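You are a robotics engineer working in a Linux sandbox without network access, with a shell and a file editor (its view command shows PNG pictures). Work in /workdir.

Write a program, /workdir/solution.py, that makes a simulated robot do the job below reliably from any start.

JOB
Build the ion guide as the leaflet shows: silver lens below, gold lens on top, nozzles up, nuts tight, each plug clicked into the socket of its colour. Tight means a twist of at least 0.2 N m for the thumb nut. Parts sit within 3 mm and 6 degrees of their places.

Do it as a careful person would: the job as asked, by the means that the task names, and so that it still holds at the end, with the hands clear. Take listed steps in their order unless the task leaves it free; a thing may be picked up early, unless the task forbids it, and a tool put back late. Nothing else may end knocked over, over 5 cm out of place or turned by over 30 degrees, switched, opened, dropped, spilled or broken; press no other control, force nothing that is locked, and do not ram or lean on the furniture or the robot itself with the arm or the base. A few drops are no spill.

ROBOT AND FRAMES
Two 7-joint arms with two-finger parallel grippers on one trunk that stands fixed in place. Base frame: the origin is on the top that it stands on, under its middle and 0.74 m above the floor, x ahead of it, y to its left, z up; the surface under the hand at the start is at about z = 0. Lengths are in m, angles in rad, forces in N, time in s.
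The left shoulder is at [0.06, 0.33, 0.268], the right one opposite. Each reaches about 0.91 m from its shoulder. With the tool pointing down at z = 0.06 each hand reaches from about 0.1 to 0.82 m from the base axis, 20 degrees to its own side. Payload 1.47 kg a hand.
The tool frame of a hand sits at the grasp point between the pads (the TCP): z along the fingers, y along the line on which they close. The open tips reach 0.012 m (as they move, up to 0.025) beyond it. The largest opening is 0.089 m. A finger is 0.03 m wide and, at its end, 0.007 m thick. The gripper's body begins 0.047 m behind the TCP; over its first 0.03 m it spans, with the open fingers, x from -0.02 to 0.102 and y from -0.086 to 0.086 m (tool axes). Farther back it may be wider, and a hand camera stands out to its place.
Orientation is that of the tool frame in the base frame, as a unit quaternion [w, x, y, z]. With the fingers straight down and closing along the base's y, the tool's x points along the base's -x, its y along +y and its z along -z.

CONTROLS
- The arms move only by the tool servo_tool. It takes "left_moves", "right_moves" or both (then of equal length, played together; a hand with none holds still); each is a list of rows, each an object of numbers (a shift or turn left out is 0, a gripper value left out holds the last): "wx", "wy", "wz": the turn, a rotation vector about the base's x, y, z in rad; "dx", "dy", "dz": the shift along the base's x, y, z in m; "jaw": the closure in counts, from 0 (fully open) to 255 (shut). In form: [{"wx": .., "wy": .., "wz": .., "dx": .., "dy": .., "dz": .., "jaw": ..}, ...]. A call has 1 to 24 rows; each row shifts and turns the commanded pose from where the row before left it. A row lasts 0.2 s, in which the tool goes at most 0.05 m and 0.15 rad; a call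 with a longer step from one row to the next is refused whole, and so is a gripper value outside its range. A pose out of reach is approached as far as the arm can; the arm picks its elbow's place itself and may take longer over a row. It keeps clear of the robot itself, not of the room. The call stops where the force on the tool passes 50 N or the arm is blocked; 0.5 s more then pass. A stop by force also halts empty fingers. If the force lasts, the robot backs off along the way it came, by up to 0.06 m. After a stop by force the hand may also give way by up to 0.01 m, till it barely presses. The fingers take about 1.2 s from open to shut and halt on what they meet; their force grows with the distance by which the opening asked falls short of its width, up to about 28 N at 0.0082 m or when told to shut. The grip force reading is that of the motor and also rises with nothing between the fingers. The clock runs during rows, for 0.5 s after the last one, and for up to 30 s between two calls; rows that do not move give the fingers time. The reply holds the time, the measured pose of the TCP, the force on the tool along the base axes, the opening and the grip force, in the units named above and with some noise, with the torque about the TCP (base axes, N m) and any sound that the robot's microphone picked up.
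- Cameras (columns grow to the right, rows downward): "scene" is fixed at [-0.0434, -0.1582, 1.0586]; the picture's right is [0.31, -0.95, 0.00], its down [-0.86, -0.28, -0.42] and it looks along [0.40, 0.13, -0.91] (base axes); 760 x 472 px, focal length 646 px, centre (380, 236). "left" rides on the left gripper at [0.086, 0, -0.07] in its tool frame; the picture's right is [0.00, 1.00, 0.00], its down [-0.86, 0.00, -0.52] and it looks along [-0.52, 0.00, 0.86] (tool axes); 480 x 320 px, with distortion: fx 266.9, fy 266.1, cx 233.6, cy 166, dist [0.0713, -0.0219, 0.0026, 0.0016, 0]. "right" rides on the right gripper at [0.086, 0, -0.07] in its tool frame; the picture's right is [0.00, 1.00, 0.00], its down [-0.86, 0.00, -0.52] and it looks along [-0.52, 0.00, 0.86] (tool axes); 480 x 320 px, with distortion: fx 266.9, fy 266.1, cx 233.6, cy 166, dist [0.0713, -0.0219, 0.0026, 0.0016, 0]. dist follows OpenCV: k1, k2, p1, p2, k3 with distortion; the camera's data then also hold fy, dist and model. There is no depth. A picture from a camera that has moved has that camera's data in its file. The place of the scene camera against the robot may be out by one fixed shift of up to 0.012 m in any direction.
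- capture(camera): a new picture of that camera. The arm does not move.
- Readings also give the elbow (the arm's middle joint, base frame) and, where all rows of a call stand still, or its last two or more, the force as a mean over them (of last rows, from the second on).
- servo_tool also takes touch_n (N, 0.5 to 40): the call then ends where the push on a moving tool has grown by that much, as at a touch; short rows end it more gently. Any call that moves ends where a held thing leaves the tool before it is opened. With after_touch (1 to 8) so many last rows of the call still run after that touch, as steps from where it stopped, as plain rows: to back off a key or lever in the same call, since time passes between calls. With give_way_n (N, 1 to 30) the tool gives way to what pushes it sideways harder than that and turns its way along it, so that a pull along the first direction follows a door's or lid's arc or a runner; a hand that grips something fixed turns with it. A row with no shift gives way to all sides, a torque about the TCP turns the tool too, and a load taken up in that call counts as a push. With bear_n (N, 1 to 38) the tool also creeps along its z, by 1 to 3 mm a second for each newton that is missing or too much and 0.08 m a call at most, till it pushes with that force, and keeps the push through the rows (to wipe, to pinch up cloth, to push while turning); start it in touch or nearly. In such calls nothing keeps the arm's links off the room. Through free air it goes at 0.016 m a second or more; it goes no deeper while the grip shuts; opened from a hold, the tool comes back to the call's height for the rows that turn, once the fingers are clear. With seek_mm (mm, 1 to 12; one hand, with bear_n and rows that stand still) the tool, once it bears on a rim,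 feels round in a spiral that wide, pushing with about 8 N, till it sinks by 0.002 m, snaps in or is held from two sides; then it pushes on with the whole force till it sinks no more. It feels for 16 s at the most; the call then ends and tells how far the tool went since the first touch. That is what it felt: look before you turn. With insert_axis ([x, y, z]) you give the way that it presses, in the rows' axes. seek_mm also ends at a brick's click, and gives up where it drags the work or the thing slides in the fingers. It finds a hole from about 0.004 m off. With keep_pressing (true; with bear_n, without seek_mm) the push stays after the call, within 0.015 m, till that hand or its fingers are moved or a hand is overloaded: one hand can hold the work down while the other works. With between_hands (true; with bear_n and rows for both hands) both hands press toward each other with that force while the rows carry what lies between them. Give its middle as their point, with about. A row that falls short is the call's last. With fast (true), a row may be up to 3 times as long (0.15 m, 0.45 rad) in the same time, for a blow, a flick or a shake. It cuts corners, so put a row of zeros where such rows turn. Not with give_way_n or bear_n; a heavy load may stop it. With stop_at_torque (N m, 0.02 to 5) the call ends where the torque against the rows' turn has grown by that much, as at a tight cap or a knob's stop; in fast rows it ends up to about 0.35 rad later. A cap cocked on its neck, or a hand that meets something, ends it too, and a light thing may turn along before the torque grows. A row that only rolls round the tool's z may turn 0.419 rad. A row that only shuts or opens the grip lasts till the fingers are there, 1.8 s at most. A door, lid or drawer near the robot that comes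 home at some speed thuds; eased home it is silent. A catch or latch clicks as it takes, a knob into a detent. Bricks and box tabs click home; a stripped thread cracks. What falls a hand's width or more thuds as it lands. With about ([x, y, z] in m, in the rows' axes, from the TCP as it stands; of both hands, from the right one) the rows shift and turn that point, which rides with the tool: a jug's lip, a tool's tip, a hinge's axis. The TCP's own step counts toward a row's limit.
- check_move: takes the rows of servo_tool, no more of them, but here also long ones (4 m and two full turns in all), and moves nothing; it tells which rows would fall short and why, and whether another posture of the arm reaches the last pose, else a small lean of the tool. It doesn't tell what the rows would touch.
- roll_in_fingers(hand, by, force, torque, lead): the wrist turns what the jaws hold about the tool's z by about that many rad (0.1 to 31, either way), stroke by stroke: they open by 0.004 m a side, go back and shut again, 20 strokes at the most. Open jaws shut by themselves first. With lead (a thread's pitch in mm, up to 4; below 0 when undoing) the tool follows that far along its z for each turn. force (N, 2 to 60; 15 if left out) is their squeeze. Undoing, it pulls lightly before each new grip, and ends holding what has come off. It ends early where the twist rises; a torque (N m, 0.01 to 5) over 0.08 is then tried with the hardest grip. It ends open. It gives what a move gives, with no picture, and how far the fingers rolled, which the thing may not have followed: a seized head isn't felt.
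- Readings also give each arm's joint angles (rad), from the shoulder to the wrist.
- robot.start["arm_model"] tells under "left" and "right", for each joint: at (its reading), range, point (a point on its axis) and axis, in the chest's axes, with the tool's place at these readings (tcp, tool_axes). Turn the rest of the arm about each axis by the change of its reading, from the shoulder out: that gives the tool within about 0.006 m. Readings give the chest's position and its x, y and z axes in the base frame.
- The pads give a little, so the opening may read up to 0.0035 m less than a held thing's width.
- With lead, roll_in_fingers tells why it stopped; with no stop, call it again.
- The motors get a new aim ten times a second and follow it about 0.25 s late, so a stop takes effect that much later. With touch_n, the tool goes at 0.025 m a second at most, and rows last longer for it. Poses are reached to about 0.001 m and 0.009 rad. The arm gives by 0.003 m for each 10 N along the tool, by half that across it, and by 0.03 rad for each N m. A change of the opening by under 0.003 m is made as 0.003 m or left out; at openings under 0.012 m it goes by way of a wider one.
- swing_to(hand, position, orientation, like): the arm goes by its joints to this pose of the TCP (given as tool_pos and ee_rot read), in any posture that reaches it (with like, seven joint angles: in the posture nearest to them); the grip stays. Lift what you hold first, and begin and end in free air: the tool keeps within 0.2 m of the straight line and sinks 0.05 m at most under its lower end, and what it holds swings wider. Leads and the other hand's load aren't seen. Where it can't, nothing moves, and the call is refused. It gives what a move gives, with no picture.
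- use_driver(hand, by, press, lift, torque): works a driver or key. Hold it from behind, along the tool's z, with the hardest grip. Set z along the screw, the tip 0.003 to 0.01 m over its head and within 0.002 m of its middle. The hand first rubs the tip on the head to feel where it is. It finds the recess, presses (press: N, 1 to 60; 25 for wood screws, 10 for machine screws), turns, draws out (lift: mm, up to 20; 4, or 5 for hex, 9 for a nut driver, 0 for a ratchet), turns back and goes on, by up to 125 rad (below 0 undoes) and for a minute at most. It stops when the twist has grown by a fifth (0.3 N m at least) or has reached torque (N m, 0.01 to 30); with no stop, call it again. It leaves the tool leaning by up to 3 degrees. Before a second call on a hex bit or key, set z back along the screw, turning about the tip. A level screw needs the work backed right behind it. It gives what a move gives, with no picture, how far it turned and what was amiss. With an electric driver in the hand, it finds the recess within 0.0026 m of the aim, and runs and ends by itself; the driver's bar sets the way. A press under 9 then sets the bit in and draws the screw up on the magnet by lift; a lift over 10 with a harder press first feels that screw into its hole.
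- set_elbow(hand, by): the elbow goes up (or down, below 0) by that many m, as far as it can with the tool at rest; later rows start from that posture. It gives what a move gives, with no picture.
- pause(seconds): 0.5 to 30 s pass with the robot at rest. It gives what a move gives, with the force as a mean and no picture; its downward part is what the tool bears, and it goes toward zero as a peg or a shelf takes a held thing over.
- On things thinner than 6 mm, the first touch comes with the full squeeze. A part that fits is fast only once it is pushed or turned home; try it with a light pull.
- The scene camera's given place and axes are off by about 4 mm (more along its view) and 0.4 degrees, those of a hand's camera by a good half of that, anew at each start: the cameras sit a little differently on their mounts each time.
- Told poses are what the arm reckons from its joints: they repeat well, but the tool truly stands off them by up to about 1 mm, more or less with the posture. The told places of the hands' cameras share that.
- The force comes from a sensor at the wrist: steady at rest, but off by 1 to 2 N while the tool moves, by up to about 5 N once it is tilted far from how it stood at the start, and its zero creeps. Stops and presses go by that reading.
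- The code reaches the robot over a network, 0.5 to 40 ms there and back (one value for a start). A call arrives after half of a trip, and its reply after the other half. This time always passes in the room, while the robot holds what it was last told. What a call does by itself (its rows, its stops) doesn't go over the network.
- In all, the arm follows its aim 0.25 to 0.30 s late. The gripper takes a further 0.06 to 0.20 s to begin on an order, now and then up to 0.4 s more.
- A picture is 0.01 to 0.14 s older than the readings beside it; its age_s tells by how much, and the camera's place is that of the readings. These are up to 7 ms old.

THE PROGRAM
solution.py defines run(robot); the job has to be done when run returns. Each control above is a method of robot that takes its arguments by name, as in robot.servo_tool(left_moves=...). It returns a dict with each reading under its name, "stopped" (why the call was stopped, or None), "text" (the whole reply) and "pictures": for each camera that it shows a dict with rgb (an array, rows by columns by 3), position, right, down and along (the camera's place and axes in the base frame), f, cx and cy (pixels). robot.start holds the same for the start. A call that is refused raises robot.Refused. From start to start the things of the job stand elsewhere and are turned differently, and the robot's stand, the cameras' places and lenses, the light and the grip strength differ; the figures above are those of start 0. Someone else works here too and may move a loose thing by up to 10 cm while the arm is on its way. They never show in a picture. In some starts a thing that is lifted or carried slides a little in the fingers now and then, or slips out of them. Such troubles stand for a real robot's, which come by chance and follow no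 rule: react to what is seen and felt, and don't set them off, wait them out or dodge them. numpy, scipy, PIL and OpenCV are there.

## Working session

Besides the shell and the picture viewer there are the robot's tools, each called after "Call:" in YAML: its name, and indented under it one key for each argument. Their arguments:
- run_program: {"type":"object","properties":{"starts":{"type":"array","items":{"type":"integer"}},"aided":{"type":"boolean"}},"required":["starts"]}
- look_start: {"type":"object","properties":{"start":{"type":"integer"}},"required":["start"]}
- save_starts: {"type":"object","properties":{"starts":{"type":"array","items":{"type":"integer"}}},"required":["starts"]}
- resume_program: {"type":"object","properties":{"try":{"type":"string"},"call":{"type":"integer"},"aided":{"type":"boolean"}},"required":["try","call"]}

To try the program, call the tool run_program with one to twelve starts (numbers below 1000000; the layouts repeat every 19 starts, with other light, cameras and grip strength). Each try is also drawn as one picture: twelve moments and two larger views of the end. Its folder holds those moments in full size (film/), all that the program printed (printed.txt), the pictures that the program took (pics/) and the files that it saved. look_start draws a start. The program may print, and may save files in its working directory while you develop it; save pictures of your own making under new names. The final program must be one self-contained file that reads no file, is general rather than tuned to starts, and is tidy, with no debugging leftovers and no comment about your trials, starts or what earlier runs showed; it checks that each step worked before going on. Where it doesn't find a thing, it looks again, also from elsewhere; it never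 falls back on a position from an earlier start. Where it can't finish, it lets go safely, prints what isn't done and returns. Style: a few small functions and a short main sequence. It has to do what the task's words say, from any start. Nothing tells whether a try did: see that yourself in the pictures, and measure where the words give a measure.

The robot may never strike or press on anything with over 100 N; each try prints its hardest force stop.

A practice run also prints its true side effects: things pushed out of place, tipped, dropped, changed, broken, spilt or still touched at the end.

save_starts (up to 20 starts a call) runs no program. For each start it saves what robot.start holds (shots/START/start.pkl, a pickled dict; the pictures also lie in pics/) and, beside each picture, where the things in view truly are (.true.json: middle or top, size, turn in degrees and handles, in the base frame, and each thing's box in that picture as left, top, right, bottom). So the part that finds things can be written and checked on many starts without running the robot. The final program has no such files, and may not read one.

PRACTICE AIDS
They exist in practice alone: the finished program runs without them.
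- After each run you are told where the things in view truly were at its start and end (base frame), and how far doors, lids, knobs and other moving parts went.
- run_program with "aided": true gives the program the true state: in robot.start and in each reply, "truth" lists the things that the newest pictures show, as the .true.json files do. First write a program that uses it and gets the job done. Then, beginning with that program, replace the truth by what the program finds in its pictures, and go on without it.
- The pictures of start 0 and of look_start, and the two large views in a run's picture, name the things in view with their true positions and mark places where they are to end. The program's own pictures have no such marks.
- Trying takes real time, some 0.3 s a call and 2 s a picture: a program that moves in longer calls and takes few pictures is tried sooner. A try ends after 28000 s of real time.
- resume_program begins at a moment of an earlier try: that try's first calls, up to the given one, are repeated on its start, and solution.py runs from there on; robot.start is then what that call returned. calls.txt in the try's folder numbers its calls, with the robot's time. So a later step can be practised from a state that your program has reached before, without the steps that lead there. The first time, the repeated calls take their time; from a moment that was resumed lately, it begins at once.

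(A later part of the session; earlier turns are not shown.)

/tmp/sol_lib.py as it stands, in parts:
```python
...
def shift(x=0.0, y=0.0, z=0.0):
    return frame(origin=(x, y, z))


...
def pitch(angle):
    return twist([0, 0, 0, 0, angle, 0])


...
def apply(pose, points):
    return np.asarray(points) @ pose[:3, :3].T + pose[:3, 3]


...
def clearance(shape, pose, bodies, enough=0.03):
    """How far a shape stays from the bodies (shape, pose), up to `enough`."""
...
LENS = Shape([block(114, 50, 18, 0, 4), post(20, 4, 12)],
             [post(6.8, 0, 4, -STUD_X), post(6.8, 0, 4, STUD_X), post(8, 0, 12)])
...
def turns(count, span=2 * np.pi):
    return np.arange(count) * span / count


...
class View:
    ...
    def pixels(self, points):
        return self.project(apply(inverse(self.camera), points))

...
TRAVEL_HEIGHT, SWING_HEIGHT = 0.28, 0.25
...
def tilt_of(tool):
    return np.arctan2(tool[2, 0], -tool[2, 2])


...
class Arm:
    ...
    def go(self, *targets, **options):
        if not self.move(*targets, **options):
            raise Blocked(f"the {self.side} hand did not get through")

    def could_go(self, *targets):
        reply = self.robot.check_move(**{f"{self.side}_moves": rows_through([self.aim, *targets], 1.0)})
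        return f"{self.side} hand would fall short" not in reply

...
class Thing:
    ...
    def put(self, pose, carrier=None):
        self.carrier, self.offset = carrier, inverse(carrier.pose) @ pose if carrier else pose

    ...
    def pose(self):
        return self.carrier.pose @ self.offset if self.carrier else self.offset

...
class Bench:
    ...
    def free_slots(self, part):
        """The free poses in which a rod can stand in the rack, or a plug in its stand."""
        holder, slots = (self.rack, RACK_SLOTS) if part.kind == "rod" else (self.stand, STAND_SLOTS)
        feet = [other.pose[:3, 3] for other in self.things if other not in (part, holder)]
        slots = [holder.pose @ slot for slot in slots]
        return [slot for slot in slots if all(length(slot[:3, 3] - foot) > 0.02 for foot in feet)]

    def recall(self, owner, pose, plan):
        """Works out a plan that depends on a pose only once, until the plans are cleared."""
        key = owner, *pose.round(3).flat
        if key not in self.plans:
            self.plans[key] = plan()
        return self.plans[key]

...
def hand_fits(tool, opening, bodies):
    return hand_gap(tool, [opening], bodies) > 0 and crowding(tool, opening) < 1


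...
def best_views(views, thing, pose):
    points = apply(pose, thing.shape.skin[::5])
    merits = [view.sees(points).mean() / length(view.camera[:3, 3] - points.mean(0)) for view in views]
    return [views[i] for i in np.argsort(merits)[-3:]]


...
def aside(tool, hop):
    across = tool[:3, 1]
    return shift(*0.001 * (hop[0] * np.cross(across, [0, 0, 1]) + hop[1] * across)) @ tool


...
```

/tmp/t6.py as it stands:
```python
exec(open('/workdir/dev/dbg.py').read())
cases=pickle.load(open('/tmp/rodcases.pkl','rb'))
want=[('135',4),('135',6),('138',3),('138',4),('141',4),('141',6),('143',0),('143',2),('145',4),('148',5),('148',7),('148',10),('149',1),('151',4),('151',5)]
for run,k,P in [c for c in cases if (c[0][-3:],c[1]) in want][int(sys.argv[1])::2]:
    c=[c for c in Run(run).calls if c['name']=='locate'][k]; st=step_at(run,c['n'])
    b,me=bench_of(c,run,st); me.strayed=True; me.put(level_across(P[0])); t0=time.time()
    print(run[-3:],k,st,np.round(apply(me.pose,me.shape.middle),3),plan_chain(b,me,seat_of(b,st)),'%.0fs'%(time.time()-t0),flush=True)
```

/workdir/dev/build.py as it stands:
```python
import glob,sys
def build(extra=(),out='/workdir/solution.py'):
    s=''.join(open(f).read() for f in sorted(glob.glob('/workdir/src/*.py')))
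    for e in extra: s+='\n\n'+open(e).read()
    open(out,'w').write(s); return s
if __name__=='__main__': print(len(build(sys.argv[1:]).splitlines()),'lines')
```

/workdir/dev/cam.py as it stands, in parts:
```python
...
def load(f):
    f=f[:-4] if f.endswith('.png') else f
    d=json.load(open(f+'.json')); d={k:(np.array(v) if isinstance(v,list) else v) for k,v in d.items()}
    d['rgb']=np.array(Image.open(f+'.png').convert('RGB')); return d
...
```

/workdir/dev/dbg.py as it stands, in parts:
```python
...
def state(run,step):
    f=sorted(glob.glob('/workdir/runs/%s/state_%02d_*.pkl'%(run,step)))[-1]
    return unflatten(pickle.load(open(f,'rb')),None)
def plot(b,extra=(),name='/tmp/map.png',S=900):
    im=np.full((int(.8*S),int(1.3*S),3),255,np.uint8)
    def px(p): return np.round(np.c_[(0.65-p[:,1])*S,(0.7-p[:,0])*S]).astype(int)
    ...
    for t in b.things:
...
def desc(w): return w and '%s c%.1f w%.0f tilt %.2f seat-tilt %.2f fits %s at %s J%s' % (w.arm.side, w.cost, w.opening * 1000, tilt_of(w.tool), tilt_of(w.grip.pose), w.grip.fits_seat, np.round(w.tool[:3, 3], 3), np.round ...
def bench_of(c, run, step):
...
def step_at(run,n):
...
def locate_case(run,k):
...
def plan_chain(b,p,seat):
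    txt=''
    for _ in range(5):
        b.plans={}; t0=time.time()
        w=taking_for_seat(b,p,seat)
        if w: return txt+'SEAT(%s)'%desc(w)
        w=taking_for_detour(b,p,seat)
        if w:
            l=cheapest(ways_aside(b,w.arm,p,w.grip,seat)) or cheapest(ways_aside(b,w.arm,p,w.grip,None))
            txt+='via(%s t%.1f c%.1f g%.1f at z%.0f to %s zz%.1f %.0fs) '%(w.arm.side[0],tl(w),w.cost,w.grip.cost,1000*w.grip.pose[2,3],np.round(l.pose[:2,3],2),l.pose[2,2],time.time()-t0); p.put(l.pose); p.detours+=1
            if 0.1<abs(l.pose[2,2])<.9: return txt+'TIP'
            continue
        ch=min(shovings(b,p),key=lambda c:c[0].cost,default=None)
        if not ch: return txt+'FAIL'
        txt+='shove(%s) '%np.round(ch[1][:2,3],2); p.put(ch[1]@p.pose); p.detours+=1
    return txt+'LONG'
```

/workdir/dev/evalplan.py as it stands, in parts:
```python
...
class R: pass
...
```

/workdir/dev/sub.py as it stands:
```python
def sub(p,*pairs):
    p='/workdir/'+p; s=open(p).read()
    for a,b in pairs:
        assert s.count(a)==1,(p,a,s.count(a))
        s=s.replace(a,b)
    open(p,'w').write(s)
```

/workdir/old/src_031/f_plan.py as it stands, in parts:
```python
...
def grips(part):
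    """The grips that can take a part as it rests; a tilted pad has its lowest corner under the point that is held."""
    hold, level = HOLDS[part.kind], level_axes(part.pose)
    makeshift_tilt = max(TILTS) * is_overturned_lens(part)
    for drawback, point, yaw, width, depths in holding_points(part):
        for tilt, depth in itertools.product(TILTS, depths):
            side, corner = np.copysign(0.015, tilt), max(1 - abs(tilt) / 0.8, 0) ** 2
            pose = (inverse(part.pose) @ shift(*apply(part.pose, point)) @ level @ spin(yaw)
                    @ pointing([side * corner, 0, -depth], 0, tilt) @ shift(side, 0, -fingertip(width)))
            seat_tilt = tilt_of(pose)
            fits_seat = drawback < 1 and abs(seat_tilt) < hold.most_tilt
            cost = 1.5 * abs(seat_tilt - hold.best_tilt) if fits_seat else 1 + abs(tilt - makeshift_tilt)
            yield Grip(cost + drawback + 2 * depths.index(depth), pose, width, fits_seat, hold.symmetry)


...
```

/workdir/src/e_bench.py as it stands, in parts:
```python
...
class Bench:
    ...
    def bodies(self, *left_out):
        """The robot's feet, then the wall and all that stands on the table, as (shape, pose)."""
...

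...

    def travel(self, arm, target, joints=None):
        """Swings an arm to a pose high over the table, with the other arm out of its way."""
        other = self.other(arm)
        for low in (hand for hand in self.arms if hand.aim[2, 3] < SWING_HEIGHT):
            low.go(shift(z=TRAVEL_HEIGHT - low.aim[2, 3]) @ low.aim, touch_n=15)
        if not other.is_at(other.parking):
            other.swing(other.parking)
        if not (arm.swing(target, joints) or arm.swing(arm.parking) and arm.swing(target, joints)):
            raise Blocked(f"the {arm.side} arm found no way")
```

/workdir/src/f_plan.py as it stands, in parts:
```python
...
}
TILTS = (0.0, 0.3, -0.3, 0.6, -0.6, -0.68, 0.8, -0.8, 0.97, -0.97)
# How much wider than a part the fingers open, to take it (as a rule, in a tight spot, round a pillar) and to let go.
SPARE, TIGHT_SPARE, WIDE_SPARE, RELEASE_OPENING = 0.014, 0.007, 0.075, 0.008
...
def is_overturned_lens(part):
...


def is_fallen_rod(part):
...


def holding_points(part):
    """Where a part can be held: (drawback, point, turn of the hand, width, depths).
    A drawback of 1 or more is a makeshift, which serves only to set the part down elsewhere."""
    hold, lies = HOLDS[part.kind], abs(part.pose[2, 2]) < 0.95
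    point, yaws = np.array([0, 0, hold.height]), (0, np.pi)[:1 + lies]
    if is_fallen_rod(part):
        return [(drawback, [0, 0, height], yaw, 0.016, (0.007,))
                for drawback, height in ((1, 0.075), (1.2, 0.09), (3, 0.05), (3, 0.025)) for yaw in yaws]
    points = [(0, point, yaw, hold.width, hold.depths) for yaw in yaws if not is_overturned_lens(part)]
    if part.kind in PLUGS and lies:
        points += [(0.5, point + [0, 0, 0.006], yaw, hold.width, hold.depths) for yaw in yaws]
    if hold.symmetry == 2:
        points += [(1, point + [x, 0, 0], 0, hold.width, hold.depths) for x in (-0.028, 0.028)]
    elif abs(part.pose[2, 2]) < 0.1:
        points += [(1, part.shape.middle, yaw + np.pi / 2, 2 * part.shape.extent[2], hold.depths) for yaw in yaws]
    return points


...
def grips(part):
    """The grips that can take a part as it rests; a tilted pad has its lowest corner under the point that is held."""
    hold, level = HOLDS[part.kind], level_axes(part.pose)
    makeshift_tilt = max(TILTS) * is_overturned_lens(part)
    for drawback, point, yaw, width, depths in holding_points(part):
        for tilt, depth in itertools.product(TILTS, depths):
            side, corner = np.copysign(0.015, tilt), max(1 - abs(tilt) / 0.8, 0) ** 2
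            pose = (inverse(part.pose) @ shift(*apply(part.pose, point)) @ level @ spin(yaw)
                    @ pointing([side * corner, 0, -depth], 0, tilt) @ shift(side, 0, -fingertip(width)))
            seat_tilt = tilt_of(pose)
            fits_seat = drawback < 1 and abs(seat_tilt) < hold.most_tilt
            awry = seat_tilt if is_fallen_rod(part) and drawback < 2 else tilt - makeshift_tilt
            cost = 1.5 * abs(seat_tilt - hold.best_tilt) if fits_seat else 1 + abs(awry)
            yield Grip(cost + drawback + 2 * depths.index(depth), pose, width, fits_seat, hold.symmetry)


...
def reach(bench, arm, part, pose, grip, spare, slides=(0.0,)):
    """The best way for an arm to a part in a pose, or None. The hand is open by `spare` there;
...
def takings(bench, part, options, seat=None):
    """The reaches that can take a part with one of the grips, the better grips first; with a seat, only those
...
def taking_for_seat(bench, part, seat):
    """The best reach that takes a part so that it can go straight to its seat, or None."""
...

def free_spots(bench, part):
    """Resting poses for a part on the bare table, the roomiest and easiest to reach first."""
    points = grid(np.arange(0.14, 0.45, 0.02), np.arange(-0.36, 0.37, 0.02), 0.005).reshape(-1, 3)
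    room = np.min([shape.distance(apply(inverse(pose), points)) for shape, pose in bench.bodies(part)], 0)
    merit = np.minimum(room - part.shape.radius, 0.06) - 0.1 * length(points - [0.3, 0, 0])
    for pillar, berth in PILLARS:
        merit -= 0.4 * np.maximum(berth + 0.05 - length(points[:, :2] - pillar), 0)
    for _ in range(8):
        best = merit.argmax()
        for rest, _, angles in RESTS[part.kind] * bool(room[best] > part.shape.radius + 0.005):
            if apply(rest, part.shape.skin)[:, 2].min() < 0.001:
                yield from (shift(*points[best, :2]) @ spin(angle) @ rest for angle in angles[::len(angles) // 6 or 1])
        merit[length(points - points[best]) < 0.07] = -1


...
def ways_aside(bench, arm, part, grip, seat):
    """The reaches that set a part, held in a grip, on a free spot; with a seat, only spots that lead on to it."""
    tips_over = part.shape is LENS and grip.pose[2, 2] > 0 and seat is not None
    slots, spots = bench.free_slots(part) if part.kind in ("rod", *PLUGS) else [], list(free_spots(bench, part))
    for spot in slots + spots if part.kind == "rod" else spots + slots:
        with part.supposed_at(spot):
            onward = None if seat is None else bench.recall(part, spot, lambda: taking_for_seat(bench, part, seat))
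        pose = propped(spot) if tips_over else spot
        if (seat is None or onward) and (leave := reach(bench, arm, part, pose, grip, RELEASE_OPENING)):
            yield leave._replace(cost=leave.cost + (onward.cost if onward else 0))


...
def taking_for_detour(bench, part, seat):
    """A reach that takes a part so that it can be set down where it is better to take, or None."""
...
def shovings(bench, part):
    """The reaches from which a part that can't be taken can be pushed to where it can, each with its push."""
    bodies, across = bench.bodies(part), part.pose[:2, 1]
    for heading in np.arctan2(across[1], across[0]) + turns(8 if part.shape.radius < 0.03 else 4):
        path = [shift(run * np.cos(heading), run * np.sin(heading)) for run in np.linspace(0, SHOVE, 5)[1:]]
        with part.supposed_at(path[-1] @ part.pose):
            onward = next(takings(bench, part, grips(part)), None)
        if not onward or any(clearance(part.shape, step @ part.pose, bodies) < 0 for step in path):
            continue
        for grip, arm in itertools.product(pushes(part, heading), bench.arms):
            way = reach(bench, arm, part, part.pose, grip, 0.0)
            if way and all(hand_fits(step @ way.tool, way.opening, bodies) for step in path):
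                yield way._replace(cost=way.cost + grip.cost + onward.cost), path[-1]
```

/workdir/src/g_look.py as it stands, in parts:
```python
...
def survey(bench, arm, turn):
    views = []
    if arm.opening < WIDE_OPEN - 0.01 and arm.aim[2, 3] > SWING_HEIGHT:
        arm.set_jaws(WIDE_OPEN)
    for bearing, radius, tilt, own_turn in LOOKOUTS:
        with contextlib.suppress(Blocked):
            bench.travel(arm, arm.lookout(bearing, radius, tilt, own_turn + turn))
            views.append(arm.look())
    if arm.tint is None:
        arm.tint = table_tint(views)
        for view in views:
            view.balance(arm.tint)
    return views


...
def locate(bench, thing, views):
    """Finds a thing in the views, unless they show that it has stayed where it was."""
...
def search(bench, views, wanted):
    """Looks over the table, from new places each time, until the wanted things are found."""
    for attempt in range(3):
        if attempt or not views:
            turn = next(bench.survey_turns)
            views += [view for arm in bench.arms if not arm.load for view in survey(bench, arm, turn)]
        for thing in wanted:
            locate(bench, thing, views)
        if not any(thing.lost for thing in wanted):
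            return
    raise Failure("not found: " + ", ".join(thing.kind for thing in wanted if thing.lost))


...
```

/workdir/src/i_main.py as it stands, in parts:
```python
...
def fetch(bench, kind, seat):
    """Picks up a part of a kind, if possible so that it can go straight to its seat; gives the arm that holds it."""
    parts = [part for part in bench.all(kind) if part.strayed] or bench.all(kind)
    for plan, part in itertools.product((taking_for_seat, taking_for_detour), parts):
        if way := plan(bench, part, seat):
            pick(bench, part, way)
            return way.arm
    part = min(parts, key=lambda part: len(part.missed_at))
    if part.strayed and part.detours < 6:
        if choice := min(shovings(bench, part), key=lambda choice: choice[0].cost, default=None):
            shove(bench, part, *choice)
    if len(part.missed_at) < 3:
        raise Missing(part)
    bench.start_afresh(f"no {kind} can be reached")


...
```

View /tmp/map.png

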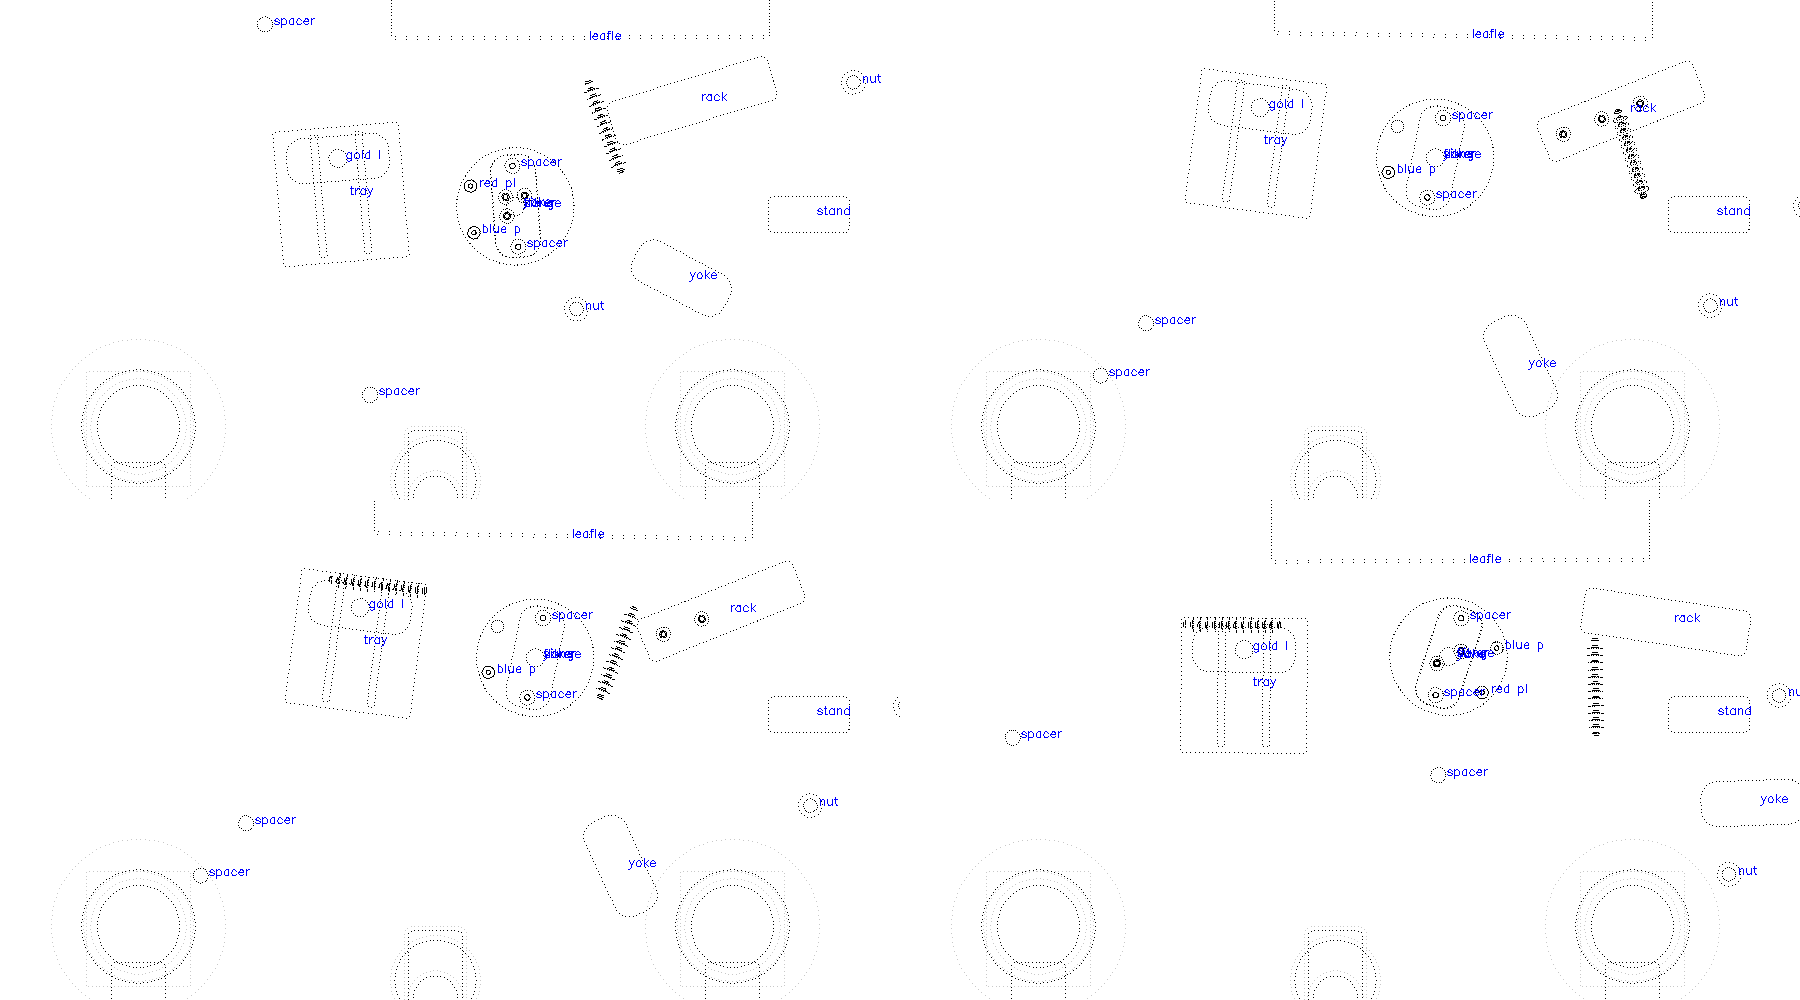

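```bash
cd /workdir && cat > /tmp/e5.py <<'E'
exec(open('/workdir/dev/sub.py').read())
sub('src/f_plan.py',
('''def free_spots(bench, part):
''','''def taking_for_rack(bench, part):
    """A reach that takes a fallen rod so that it can be stood in the rack, or None."""
    for take in takings(bench, part, [grip for grip in grips(part) if abs(tilt_of(grip.pose)) < 1]):
        if any(reach(bench, take.arm, part, slot, take.grip, RELEASE_OPENING) for slot in bench.free_slots(part)):
            return take._replace(cost=take.cost + 5)
    return None


def taking_onward(bench, part, seat):
    return taking_for_rack(bench, part) if is_fallen_rod(part) else taking_for_seat(bench, part, seat)


def free_spots(bench, part):
'''),
('''bench.recall(part, spot, lambda: taking_for_seat(bench, part, seat))''','''bench.recall(part, spot, lambda: taking_onward(bench, part, seat))'''),
('''clearance(part.shape, step @ part.pose, bodies) < 0 for step in path''','''clearance(part.shape, step @ part.pose, bodies) < -0.002 for step in path'''),
('''            awry = seat_tilt if is_fallen_rod(part) and drawback < 2 else tilt - makeshift_tilt
            cost = 1.5 * abs(seat_tilt - hold.best_tilt) if fits_seat else 1 + abs(awry)
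''','''            cost = 1.5 * abs(seat_tilt - hold.best_tilt) if fits_seat else 1 + abs(tilt - makeshift_tilt)
'''),
('''((1, 0.075), (1.2, 0.09), (3, 0.05), (3, 0.025))''','''((1, 0.075), (1.3, 0.09), (1.1, 0.05), (1.4, 0.02))'''),
('''    for take in takings(bench, part, [grip for grip in grips(part) if abs(tilt_of(grip.pose)) < 1]):
''','''    by_top = [grip for grip in grips(part) if abs(tilt_of(grip.pose)) < 1 and grip.pose[2, 3] > 0.07]
    for take in takings(bench, part, by_top):
'''))
sub('src/i_main.py',('''(taking_for_seat, taking_for_detour)''','''(taking_onward, taking_for_detour)'''))
sub('dev/dbg.py',('''        w=taking_for_seat(b,p,seat)
        if w: return txt+'SEAT(%s)'%desc(w)
        w=taking_for_detour(b,p,seat)
''','''        w=taking_onward(b,p,seat)
        if w and w.grip.fits_seat: return txt+'SEAT(%s)'%desc(w)[:30]
        w=w or taking_for_detour(b,p,seat)
'''))
E
python /tmp/e5.py && python dev/build.py && (OMP_NUM_THREADS=1 timeout 400 python /tmp/t6.py 0 & OMP_NUM_THREADS=1 timeout 400 python /tmp/t6.py 1; wait)
```

```text
1693 lines
135 6 9 [0.396 0.015 0.022] via(l t1.0 c9.0 g3.0 at z80 to [ 0.4  -0.04] zz1.0 8s) SEAT(left c2.8 w22 tilt 0.00 seat-t) 9s
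138 4 8 [0.364 0.323 0.008] via(l t-0.6 c8.7 g2.6 at z78 to [ 0.37 -0.29] zz1.0 9s) SEAT(right c2.5 w22 tilt -0.00 seat) 9s
135 4 8 [ 0.319 -0.054  0.008] via(l t-0.0 c3.1 g2.1 at z50 to [ 0.33 -0.08] zz0.0 10s) via(l t-0.6 c8.7 g2.6 at z78 to [ 0.39 -0.13] zz1.0 8s) SEAT(right c2.8 w22 tilt 0.00 seat-) 19s
141 6 9 [ 0.47  -0.052  0.008] via(r t-0.0 c3.2 g2.1 at z50 to [ 0.35 -0.31] zz0.0 15s) via(r t-0.6 c8.4 g2.6 at z78 to [ 0.4  -0.21] zz1.0 6s) SEAT(right c2.8 w22 tilt -0.00 seat) 22s
138 3 8 [ 0.334 -0.22   0.008] via(l t0.3 c5.4 g2.7 at z21 to [0.42 0.35] zz0.0 25s) via(l t-0.6 c8.4 g2.6 at z78 to [ 0.37 -0.29] zz1.0 10s) SEAT(right c2.5 w22 tilt -0.00 seat) 36s
141 4 6 [ 0.42  -0.057  0.008] via(r t-0.0 c3.4 g2.4 at z20 to [ 0.35 -0.31] zz0.0 15s) via(r t-0.6 c8.4 g2.6 at z78 to [ 0.4  -0.21] zz1.0 7s) SEAT(right c1.9 w22 tilt -0.00 seat) 23s
143 2 7 [ 0.361 -0.342  0.026] via(r t-0.3 c4.3 g2.3 at z65 to [0.11 0.15] zz0.0 68s) via(r t0.6 c8.5 g2.6 at z78 to [ 0.4  -0.39] zz1.0 7s) SEAT(right c2.5 w22 tilt 0.00 seat-) 75s
143 0 6 [ 0.472 -0.082  0.008] via(r t-0.0 c3.8 g2.4 at z20 to [0.11 0.15] zz0.0 63s) via(r t0.6 c8.5 g2.6 at z78 to [ 0.4  -0.39] zz1.0 9s) SEAT(right c1.6 w22 tilt -0.00 seat) 73s
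148 5 6 [ 0.363 -0.328  0.023] via(r t0.3 c6.4 g2.4 at z41 to [0.13 0.11] zz0.0 70s) via(r t-0.6 c8.6 g2.6 at z78 to [ 0.44 -0.38] zz1.0 9s) SEAT(right c1.7 w22 tilt -0.00 seat) 80s
145 4 9 [ 0.393 -0.188  0.008] shove([-0.08 -0.03]) via(r t-0.3 c3.1 g2.3 at z76 to [0.39 0.03] zz0.0 29s) via(r t0.6 c8.6 g2.6 at z78 to [ 0.42 -0.26] zz1.0 3s) SEAT(right c2.6 w22 tilt 0.00 seat-) 55s
148 7 7 [ 0.364 -0.202  0.008] FAIL 16s
148 10 8 [ 0.428 -0.178  0.008] via(r t0.3 c4.6 g2.3 at z74 to [0.13 0.11] zz0.0 26s) via(l t-0.6 c8.4 g2.6 at z78 to [ 0.44 -0.38] zz1.0 7s) SEAT(right c1.7 w22 tilt -0.00 seat) 34s
149 1 7 [ 0.362 -0.257  0.008] via(r t-0.6 c10.7 g2.6 at z78 to [ 0.4  -0.35] zz1.0 9s) SEAT(right c2.5 w22 tilt 0.00 seat-) 10s
151 5 9 [ 0.326 -0.289  0.008] via(r t-0.3 c3.1 g2.3 at z76 to [0.09 0.13] zz0.0 28s) via(l t-0.6 c8.4 g2.6 at z78 to [ 0.41 -0.3 ] zz1.0 6s) SEAT(right c2.6 w22 tilt 0.00 seat-) 34s
151 4 6 [ 0.443 -0.058  0.008] shove([0.   0.08]) via(l t0.8 c5.9 g3.1 at z97 to [0.38 0.35] zz0.0 24s) via(r t0.6 c9.1 g2.6 at z78 to [ 0.39 -0.44] zz1.0 16s) SEAT(right c1.6 w22 tilt 0.00 seat-) 70s
```

```bash
cd /workdir && cat > /tmp/e6.py <<'E'
exec(open('/workdir/dev/sub.py').read())
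sub('src/e_bench.py',
('''    def travel(self, arm, target, joints=None):
''','''    def raise_hand(self, arm):
        """Raises a low hand; where the robot itself is in the way, the hand first rights itself or edges aside."""
        def raised(pose):
            return shift(z=TRAVEL_HEIGHT - pose[2, 3]) @ pose

        dodges = (shift(run * np.cos(heading), run * np.sin(heading)) @ arm.aim @ pitch(-share * tilt_of(arm.aim))
                  for run in (0, 0.025) for share in (0.25, 0.5) for heading in turns(8 if run else 1))
        starts = itertools.chain([arm.aim], (pose for pose in dodges if hand_fits(pose, arm.opening, self.bodies())))
        start = next((pose for pose in starts if arm.could_go(pose, raised(pose))), arm.aim)
        arm.go(start, raised(start), touch_n=15)

    def travel(self, arm, target, joints=None):
'''),
('''            low.go(shift(z=TRAVEL_HEIGHT - low.aim[2, 3]) @ low.aim, touch_n=15)
''','''            self.raise_hand(low)
'''))
sub('src/g_look.py',
('''    if arm.tint is None:
''','''    if arm.tint is None and views:
'''),
('''        for thing in wanted:
            locate(bench, thing, views)
''','''        for thing in wanted if views else []:
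            locate(bench, thing, views)
'''))
E
python /tmp/e6.py && python dev/build.py && cat > /tmp/t8.py <<'E'
exec(open('/workdir/dev/dbg.py').read())
b=state('031_start136',1); arm=b.arms[1]
print(tilt_of(arm.aim), tilt_of(arm.aim@pitch(-.25*tilt_of(arm.aim))))
print([(run,share,round(h,1)) for run in (0,.025) for share in (.25,.5) for h in turns(8 if run else 1) if hand_fits(shift(run*np.cos(h),run*np.sin(h))@arm.aim@pitch(-share*tilt_of(arm.aim)),arm.opening,b.bodies())])
E
OMP_NUM_THREADS=1 python /tmp/t8.py | sed 's/np.float64//g'
for r in 134 135 143 151; do echo == $r; grep -n "DROP .*lens\|LOCATE .*lens\|FAILURE\|PICK .*lens\|SHOVE .*lens\|SET_DOWN .*lens\|measure .*lens\|RECOVER\|MOUNT .*lens" runs/031_start$r/log.txt | awk '/DROP .*lens/{f=1} /RECOVER.*lens/{f=1} f{print} /FAILURE/{f=0} /MOUNT/{f=0}' | cut -d: -f2- | cut -c1-170 | head -24; done
```

```text
1704 lines
-0.7453751416108141 -0.5590313562081105
[(0, 0.25, (0.0)), (0, 0.5, (0.0)), (0.025, 0.25, (0.0)), (0.025, 0.25, (0.8)), (0.025, 0.25, (1.6)), (0.025, 0.25, (2.4)), (0.025, 0.25, (3.1)), (0.025, 0.25, (3.9)), (0.025, 0.25, (4.7)), (0.025, 0.25, (5.5)), (0.025, 0.5, (0.0)), (0.025, 0.5, (0.8)), (0.025, 0.5, (1.6)), (0.025, 0.5, (2.4)), (0.025, 0.5, (3.1)), (0.025, 0.5, (3.9)), (0.025, 0.5, (4.7)), (0.025, 0.5, (5.5))]
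== 134
210 360 DROP silver lens swing [0.298 0.056 0.282] [-0.005 -0.022]
211 361 RECOVER Missing('the silver lens is not where it should be')
262 414  LOCATE silver lens 27.7s [ 0.465 -0.044  0.007] axis [-0.02 -0.    1.  ] err [0.2 1.  0.9] tilt 0 yaw -88.0
262 414 RECOVER Missing('the silver lens is not where it should be')
312 493  LOCATE silver lens 23.0s [ 0.465 -0.044  0.006] axis [0. 0. 1.] err [0.1 0.6 0.2] tilt 0 yaw -88.0
312 493 FAILURE silver lens no silver lens can be reached
== 135
1106 1661 DROP gold lens swing [0.356 0.251 0.282] [-0.005 -0.011]
1107 1662 RECOVER Missing('the gold lens is not where it should be')
1156 1711  LOCATE gold lens 13.5s [0.352 0.24  0.019] axis [ 0.04 -0.23  0.97] err [0.2 0.3 0.3] tilt 13 yaw -75.0
1156 1711 RECOVER Missing('the gold lens is not where it should be')
1206 1788  LOCATE gold lens 11.4s [0.353 0.24  0.02 ] axis [ 0.03 -0.22  0.98] err [0.5 0.1 0.7] tilt 13 yaw -75.0
1206 1788 FAILURE gold lens no gold lens can be reached
== 143
933 1334 DROP gold lens over [ 0.272 -0.089  0.242] [0. 0.]
934 1336 RECOVER Missing('the gold lens is not where it should be')
986 1392  LOCATE gold lens 12.7s [ 0.06  -0.045  0.006] axis [-0. -0.  1.] err [0.9 0.4 0.2] tilt 0 yaw -132.0
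986 1392 RECOVER Missing('the gold lens is not where it should be')
1036 1472  LOCATE gold lens 11.2s [ 0.06  -0.045  0.006] axis [ 0. -0.  1.] err [0.8 0.5 0. ] tilt 0 yaw -132.0
1036 1472 FAILURE gold lens no gold lens can be reached
== 151
296 423 RECOVER Missing('the silver lens is not where it should be')
347 477  LOCATE silver lens 23.2s [0.33  0.01  0.017] axis [-0.1  -0.16  0.98] err [-0.1  0.2 -0.2] tilt 11 yaw -107.0
347 477 PICK silver lens left c4.6 w64 tilt 0.18 at [0.329 0.008 0.029] J[ 0.7 -0.1  0.2  2.  -0.1  1.3  2.3]
354 511   measure silver lens q 0.80 moved [ 0.2 -0.6  0.1] [-0.     0.    -0.004] err [ 0.1 -0.4 -0.1] tilt 11 yaw -107.0
358 518 MOUNT silver lens left c3.0 w58 tilt -0.00 at [ 0.359 -0.126  0.109] J[ 1.1  0.2 -0.1  1.6  0.   1.3 -2.5]
1085 1571 RECOVER Missing('the gold lens is not where it should be')
1136 1629  LOCATE gold lens 21.4s [0.368 0.101 0.022] axis [ 0. -0.  1.] err [-0.2 -0.   0.9] tilt 0 yaw -90.0
1136 1629 SHOVE gold lens [-0.001 -0.08 ]
1136 1629 PICK gold lens left c2.1 w0 tilt -0.30 at [0.361 0.178 0.046] J[ 0.4 -0.2  0.   2.1  0.1  1.6  0.4]
1143 1668   measure gold lens q 0.65 moved [-0.2  0.4  0.1] [-0.     0.     0.002] err [-0.4  0.4  1. ] tilt 0 yaw -90.0
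1147 1675 RECOVER Missing('the gold lens is not where it should be')
1198 1729  LOCATE gold lens 16.0s [0.367 0.035 0.02 ] axis [ 0.03 -0.05  1.  ] err [1.  0.3 4.7] tilt 10 yaw -91.0
1198 1729 PICK gold lens right c2.3 w64 tilt 0.06 at [0.367 0.035 0.032] J[ 0.9 -0.  -0.1  1.9  0.1  1.2 -0.8]
1204 1753   measure gold lens q 0.41 moved [ 0.1 -2.2  4. ] [-0.034  3.136  0.173] err [ 0.8 -1.2 -3.3] tilt 10 yaw -91.0
1204 1753 RECOVER Setback('the gold lens lies otherwise than it seemed')
1205 1755 PICK gold lens left c3.3 w64 tilt 0.91 at [0.368 0.015 0.034] J[ 1.1 -0.5 -0.5  2.5  0.9  0.7 -1.6]
1212 1783   measure gold lens q 0.38 moved [-0.5  4.7 -0.1] [ 0.    -0.    -0.009] err [ 0.4  3.5 -3.4] tilt 10 yaw -91.0
1215 1788 RECOVER Missing('the gold lens is not where it should be')
1268 1844  LOCATE gold lens 13.2s [0.343 0.035 0.017] axis [ 0.01 -0.18  0.98] err [0.3 0.4 1.5] tilt 10 yaw -99.0
1268 1844 PICK gold lens left c2.9 w64 tilt 0.17 at [0.343 0.033 0.029] J[ 0.6 -0.1  0.2  2.  -0.1  1.4  2.3]
1275 1868   measure gold lens q 0.72 moved [ 0.3 -0.8 -0. ] [ 0. -0.  0.] err [ 0.6 -0.4  1.5] tilt 10 yaw -99.0
1280 1874 DROP gold lens lift [0.344 0.032 0.17 ] [0. 0.]
1281 1876 RECOVER Missing('the gold lens is not where it should be')
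1331 1929  LOCATE gold lens 14.3s [0.374 0.04  0.014] axis [-0.01  0.01 -1.  ] err [-0.2 -0.7  2.8] tilt 180 yaw 16.0
```

```bash
cd /workdir && cat > /tmp/t9.py <<'E'
exec(open('/workdir/dev/dbg.py').read())
import pickle
out=[]
for run,n in [('134',262),('135',1156),('143',986),('151',1136)]:
    run='031_start'+run; R=Run(run); k=[c['n'] for c in R.calls if c['name']=='locate'].index(n)
    b,me,V=locate_case(run,k); locate(b,me,V); out.append((run,k,me.pose)); plot(b); im=cv2.imread('/tmp/map.png')[150:650,150:1050]
    p=apply(me.pose,me.shape.middle); v=best_views(V,me,me.pose)[-1]; im[:250,-300:]=cv2.getRectSubPix(v.rgb.astype(np.uint8),(300,250),tuple(map(float,v.pixels(p[None])[0])))[...,::-1]
    cv2.imwrite('/tmp/m%d.png'%len(out),im)
pickle.dump(out,open('/tmp/lenscases.pkl','wb'))
I=[cv2.imread('/tmp/m%d.png'%i) for i in (1,2,3,4)]; cv2.imwrite('/tmp/map.png',np.vstack([np.hstack(I[:2]),np.hstack(I[2:])]))
E
OMP_NUM_THREADS=1 python /tmp/t9.py
```

```text
(no output)
```

View /tmp/map.png

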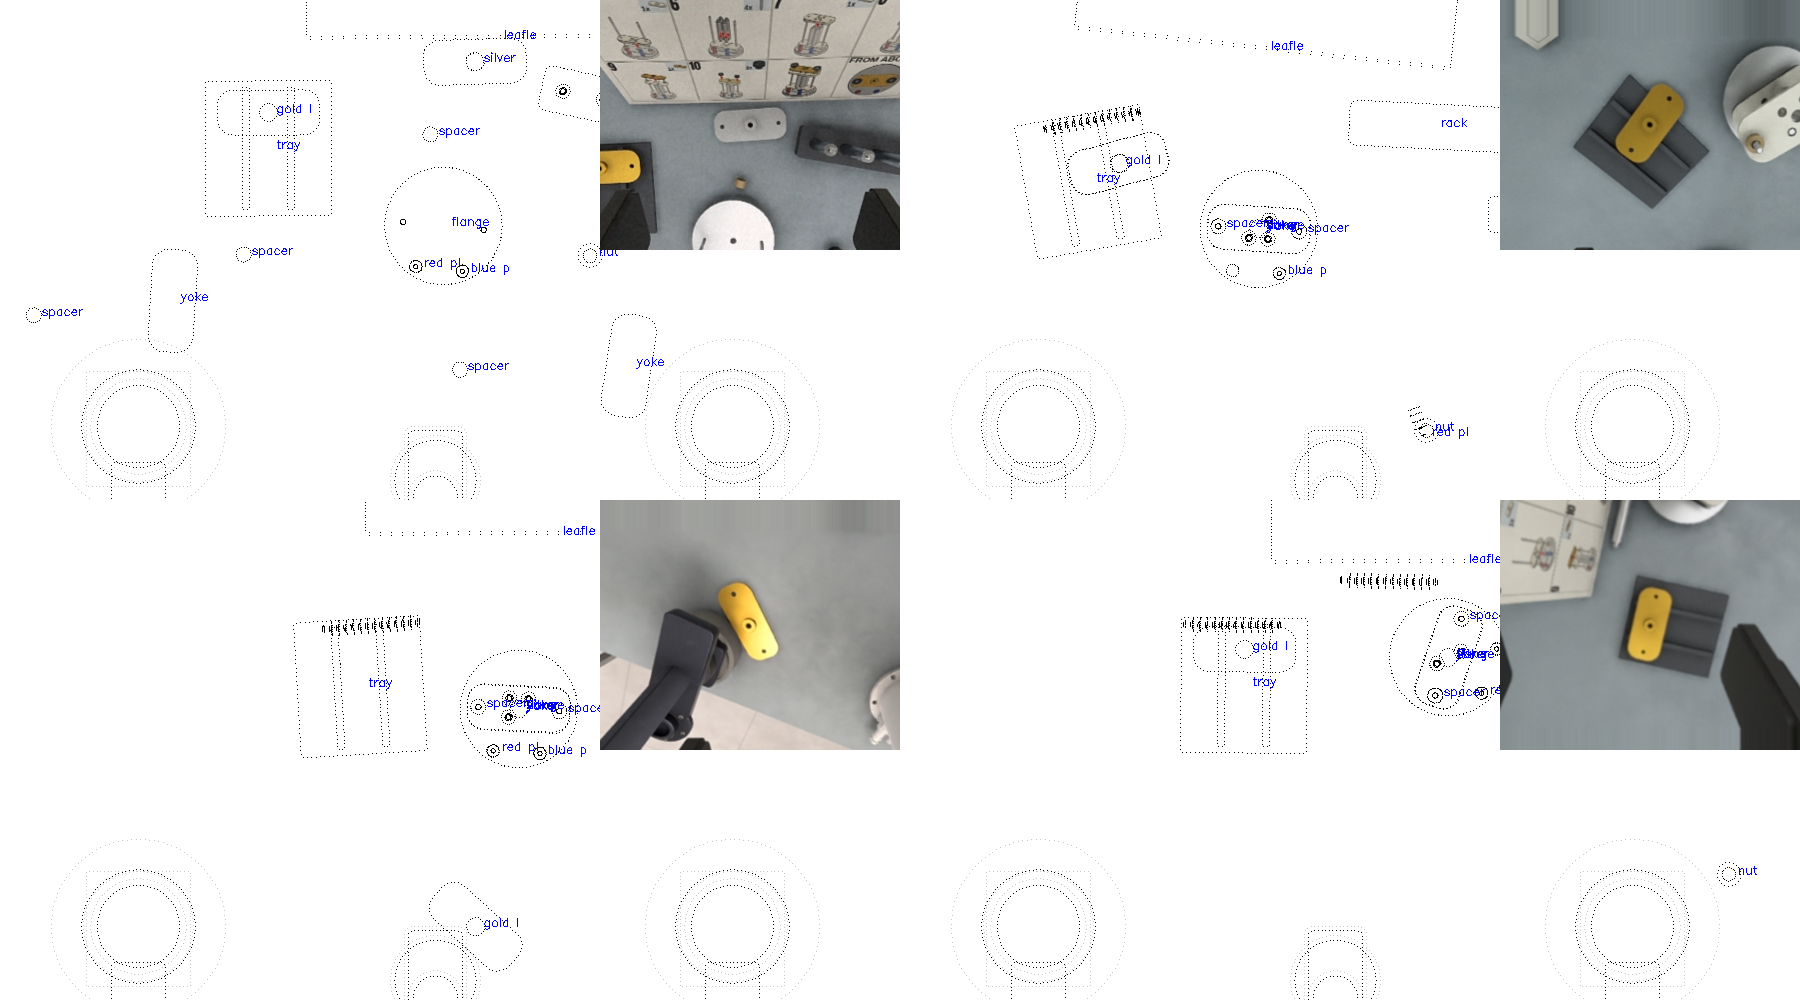

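```bash
cd /workdir && cat > /tmp/e7.py <<'E'
exec(open('/workdir/dev/sub.py').read())
sub('src/f_plan.py',
('''    if hold.symmetry == 2:
''','''    if part.shape is LENS and not is_overturned_lens(part):
        points += [(1.2, NOZZLE, yaw, 0.020, (0.003,)) for yaw in turns(4, np.pi)]
    if hold.symmetry == 2:
'''),
('''TILTS = (0.0''','''NOZZLE = (0, 0, 0.008)
TILTS = (0.0'''))
E
python /tmp/e7.py && python dev/build.py && cat > /tmp/t10.py <<'E'
exec(open('/workdir/dev/dbg.py').read())
for run,k,P in pickle.load(open('/tmp/lenscases.pkl','rb'))[int(sys.argv[1])::2]:
    c=[c for c in Run(run).calls if c['name']=='locate'][k]; st=step_at(run,c['n'])
    b,me=bench_of(c,run,st); me.strayed=True; me.put(P); t0=time.time()
    seat=b.flange.pose@shift(z=.018 if me.kind[0]=='s' else .156)
    print(run[-3:],k,st,np.round(apply(me.pose,me.shape.middle),3),plan_chain(b,me,seat),'%.0fs'%(time.time()-t0),flush=True)
E
(OMP_NUM_THREADS=1 timeout 400 python /tmp/t10.py 0 & OMP_NUM_THREADS=1 timeout 400 python /tmp/t10.py 1; wait)
for r in 133 148 135 145 146 149; do echo == $r; grep -n "DROP \|LOCATE \|FAILURE\|PICK \|SHOVE \|SET_DOWN \|RECOVER\|MOUNT " runs/031_start$r/log.txt | awk '/DROP/{buf="";f=1} f{buf=buf "\n" $0} /FAILURE/{if(buf !~ /FAILURE rod/ && buf !~ /FAILURE .*lens/)print buf; f=0}' | cut -d: -f2- | cut -c1-150 | head -30; done
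```

```text
1707 lines
135 8 13 [0.352 0.24  0.019] via(l t-0.2 c3.6 g2.2 at z30 to [ 0.28 -0.08] zz1.0 5s) SEAT(left c3.7 w64 tilt -0.00 seat-) 5s
151 10 13 [0.368 0.101 0.022] via(r t-0.0 c3.5 g2.2 at z30 to [0.14 0.1 ] zz1.0 5s) SEAT(right c3.9 w64 tilt -0.00 seat) 5s
134 0 2 [ 0.465 -0.044  0.007] via(r t-0.0 c3.1 g2.2 at z30 to [0.22 0.12] zz1.0 12s) SEAT(right c6.3 w64 tilt -0.00 seat) 12s
143 6 13 [ 0.06  -0.045  0.006] via(l t0.8 c5.7 g3.0 at z33 to [0.4  0.28] zz1.0 20s) SEAT(left c4.3 w64 tilt -0.00 seat-) 20s
== 133

848 1350 DROP spacer lift [0.178 0.058 0.286] [ 0.007 -0.004]
849 1352 RECOVER Missing('the spacer is not where it should be')
899 1406  LOCATE spacer 8.7s [0.108 0.389 0.006] axis [-0.  0.  1.] err [ 0.7  0.3 -0.1] tilt 0 yaw 0.0
899 1406 PICK spacer left c8.6 w88 tilt -0.68 at [0.11  0.393 0.03 ] J[-0.9 -0.5  0.   2.4  0.   2.   0. ]
903 1440 RECOVER Blocked("the left arm can't get down there")
903 1440 PICK spacer left c10.4 w88 tilt -0.68 at [0.111 0.392 0.03 ] J[-0.8 -0.5 -0.   2.4 -0.   2.  -0.1]
906 1472 RECOVER Blocked("the left arm can't get down there")
906 1472 RECOVER Missing('the spacer is not where it should be')
955 1552  LOCATE spacer 12.0s [0.107 0.389 0.006] axis [0. 0. 1.] err [ 0.3 -0.  -0.1] tilt 0 yaw 0.0
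955 1552 RECOVER Blocked('no spacer can be reached')
955 1552 PICK spacer left c8.7 w88 tilt -0.68 at [0.11  0.392 0.03 ] J[-0.9 -0.5  0.   2.4  0.   2.   0. ]
959 1585 RECOVER Blocked("the left arm can't get down there")
959 1585 PICK spacer left c10.7 w88 tilt -0.68 at [0.11  0.393 0.03 ] J[-1.  -0.5  0.   2.4  0.   2.   0. ]
969 1626 RECOVER Missing('the spacer is not where it should be')
1020 1678  LOCATE spacer 8.8s [0.105 0.386 0.006] axis [0. 0. 1.] err [-0.2  1.2 -0. ] tilt 0 yaw -14.0
1020 1678 RECOVER Blocked('no spacer can be reached')
1020 1678 FAILURE spacer no spacer can be reached
== 148

117 169 DROP red plug lift [ 0.556 -0.386  0.25 ] [0. 0.]
118 171 RECOVER Missing('the red plug is not where it should be')
169 224  LOCATE red plug 11.5s [ 0.584 -0.365  0.007] axis [0.95 0.31 0.  ] err [-0.5  0.5 -0. ] tilt 90 yaw -73.0
169 224 RECOVER Missing('the red plug is not where it should be')
219 305  LOCATE red plug 15.3s [-0.    -0.    -9.984] axis [0. 0. 1.] err [ -584.    366.  -9990.5] tilt 90 yaw -73.0
269 372  LOCATE red plug 16.9s [ 0.583 -0.366  0.007] axis [ 0.95  0.31 -0.  ] err [-1.2  0.2  0. ] tilt 90 yaw -73.0
269 372 FAILURE red plug no red plug can be reached

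1194 1885 DROP spacer swing [0.296 0.048 0.286] [ 0.007 -0.012]
1195 1886 RECOVER Missing('the spacer is not where it should be')
1245 1938  LOCATE spacer 8.2s [0.234 0.014 0.009] axis [-0.99 -0.02  0.11] err [-1.7  0.4  0.8] tilt 90 yaw -86.0
1245 1938 PICK spacer right c2.2 w31 tilt 0.30 at [0.233 0.014 0.032] J[ 1.3 -0.2 -0.3  2.1  0.2  1.4 -2.2]
1255 1981 SET_DOWN spacer right c0.8 w25 tilt 0.19 at [0.222 0.057 0.032] J[ 1.  -0.1  0.2  2.  -0.1  1.4  2.3]
1263 2025 PICK spacer left c2.1 w31 tilt -0.30 at [0.219 0.061 0.032] J[ 1.  -0.3 -0.   2.2 -0.   1.6 -0. ]
1274 2073 SET_DOWN spacer left c0.8 w25 tilt -0.30 at [0.22  0.061 0.032] J[ 1.2 -0.3 -0.   2.2 -0.1  1.6 -0.4]
1280 2111 PICK spacer right c2.1 w31 tilt -0.00 at [0.22  0.06  0.028] J[ 1.2 -0.2 -0.   2.1 -0.   1.3 -0.4]
1291 2157 SET_DOWN spacer right c1.1 w25 tilt -0.00 at [0.22  0.06  0.028] J[ 1.1 -0.2  0.1  2.1  0.   1.3  0.6]
1297 2196 SHOVE spacer [ 0.04  -0.069]
1297 2196 PICK spacer right c3.2 w0 tilt -0.00 at [0.206 0.084 0.027] J[ 1.2 -0.1  0.1  2.   0.   1.3  0.7]
1307 2239 RECOVER Missing('the spacer is not where it should be')
1360 2296  LOCATE spacer 11.1s [ 0.257 -0.001  0.008] axis [-0.87 -0.5  -0.  ] err [0.4 0.9 0.5] tilt 90 yaw -60.0
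1360 2296 SHOVE spacer [-0.069 -0.04 ]
1360 2296 PICK spacer right c3.3 w0 tilt -0.00 at [0.28  0.012 0.027] J[ 1.1 -0.2 -0.1  2.1 -0.   1.3 -1.1]
1370 2342 RECOVER Missing('the spacer is not where it should be')
1422 2398  LOCATE spacer 10.6s [ 0.192 -0.036  0.009] axis [-0.86 -0.51  0.1 ] err [-1.3 -0.2  1.2] tilt 90 yaw -62.0
1422 2398 SHOVE spacer [0.069 0.041]
1422 2398 PICK spacer right c1.9 w0 tilt -0.30 at [ 0.162 -0.053  0.03 ] J[ 1.1 -0.4  0.   2.3  0.2  1.6  0.5]
1432 2443 RECOVER Missing('the spacer is not where it should be')
1484 2498  LOCATE spacer 10.6s [ 0.247 -0.006  0.008] axis [-0.87 -0.5   0.  ] err [-0.2 -0.4  0.5] tilt 90 yaw -61.0
== 135

118 173 DROP red plug swing [ 0.334 -0.057  0.302] [0.01  0.017]
119 175 RECOVER Missing('the red plug is not where it should be')
169 226  LOCATE red plug 12.4s [ 0.074 -0.088  0.017] axis [ 0. -0. -1.] err [ 0.5  0.6 -0.5] tilt 180 yaw 166.0
169 226 RECOVER Missing('the red plug is not where it should be')
219 305  LOCATE red plug 13.1s [ 0.065 -0.092  0.007] axis [0.94 0.33 0.  ] err [ -8.8  -3.4 -10. ] tilt 180 yaw 166.0
219 305 FAILURE red plug no red plug can be reached
== 145

972 1417 DROP nut swing [ 0.274 -0.12   0.294] [0.02  0.009]
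973 1418 RECOVER Missing('the nut is not where it should be')
1023 1469  LOCATE nut 18.8s [ 0.019 -0.268  0.013] axis [-0.58  0.82 -0.  ] err [ 0.  -0.4  0.5] tilt 90 yaw 40.0
1023 1469 RECOVER Missing('the nut is not where it should be')
1073 1550  LOCATE nut 18.1s [ 0.02  -0.268  0.013] axis [-0.71  0.71 -0.  ] err [ 0.7 -0.1  0.5] tilt 90 yaw 40.0
1073 1550 FAILURE nut no nut can be reached
== 146

833 1219 DROP nut lift [ 0.158 -0.127  0.294] [0.008 0.016]
834 1220 RECOVER Missing('the nut is not where it should be')
885 1270  LOCATE nut 14.4s [-0.055 -0.064  0.01 ] axis [ 0. -0.  1.] err [ 9.3  1.2 -2. ] tilt 59 yaw 171.0
885 1270 PICK nut right c5.8 w41 tilt -0.68 at [-0.057 -0.068  0.035] J[ 2.9 -0.9 -0.1  2.7 -0.7  1.6 -1.3]
891 1309 RECOVER Missing('the nut is not where it should be')
943 1364  LOCATE nut 20.9s [0.379 0.078 0.03 ] axis [ 0. -0.  1.] err [ 4.8 -4.6 20. ] tilt 0 yaw 103.0
943 1364 PICK nut left c3.1 w41 tilt -0.00 at [0.379 0.078 0.051] J[ 0.7 -0.2  0.   2.1  0.   1.3  0. ]
950 1401 RECOVER Missing('the nut is not where it should be')
1001 1455  LOCATE nut 20.0s [-0.06  -0.064  0.014] axis [-0.47 -0.88  0.  ] err [3.6 1.2 1.5] tilt 59 yaw 171.0
1001 1455 PICK nut right c6.4 w88 tilt 0.97 at [-0.068 -0.078  0.032] J[ 1.9 -1.3  0.9  2.8 -0.1  1.1  1.3]
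1007 1487 RECOVER Setback('the nut lies otherwise than it seemed')
1008 1490 PICK nut right c5.5 w41 tilt -0.30 at [-0.063 -0.069  0.034] J[ 2.7 -0.9 -0.1  2.6 -0.4  1.4 -1.6]
1014 1510 RECOVER Missing('the nut is not where it should be')
1066 1566  LOCATE nut 18.9s [-0.029 -0.05   0.037] axis [0.15 0.09 0.98] err [34.7 15.2 24.7] tilt 59 yaw 171.0
1066 1566 RECOVER Blocked('no nut can be reached')
1066 1566 FAILURE nut no nut can be reached
== 149

784 1194 DROP nut lift [ 0.302 -0.302  0.258] [0. 0.]
785 1196 RECOVER Missing('the nut is not where it should be')
836 1247  LOCATE nut 14.9s [ 0.391 -0.234  0.01 ] axis [ 0.76 -0.63  0.15] err [201.9 100.2   0.5] tilt 0 yaw -39.0
836 1247 RECOVER Missing('the nut is not where it should be')
886 1327  LOCATE nut 17.2s [ 0.163 -0.252  0.01 ] axis [ 0. -0. -1.] err [ 0.1  0.3 -0. ] tilt 180 yaw -169.0
886 1327 FAILURE nut no nut can be reached
```

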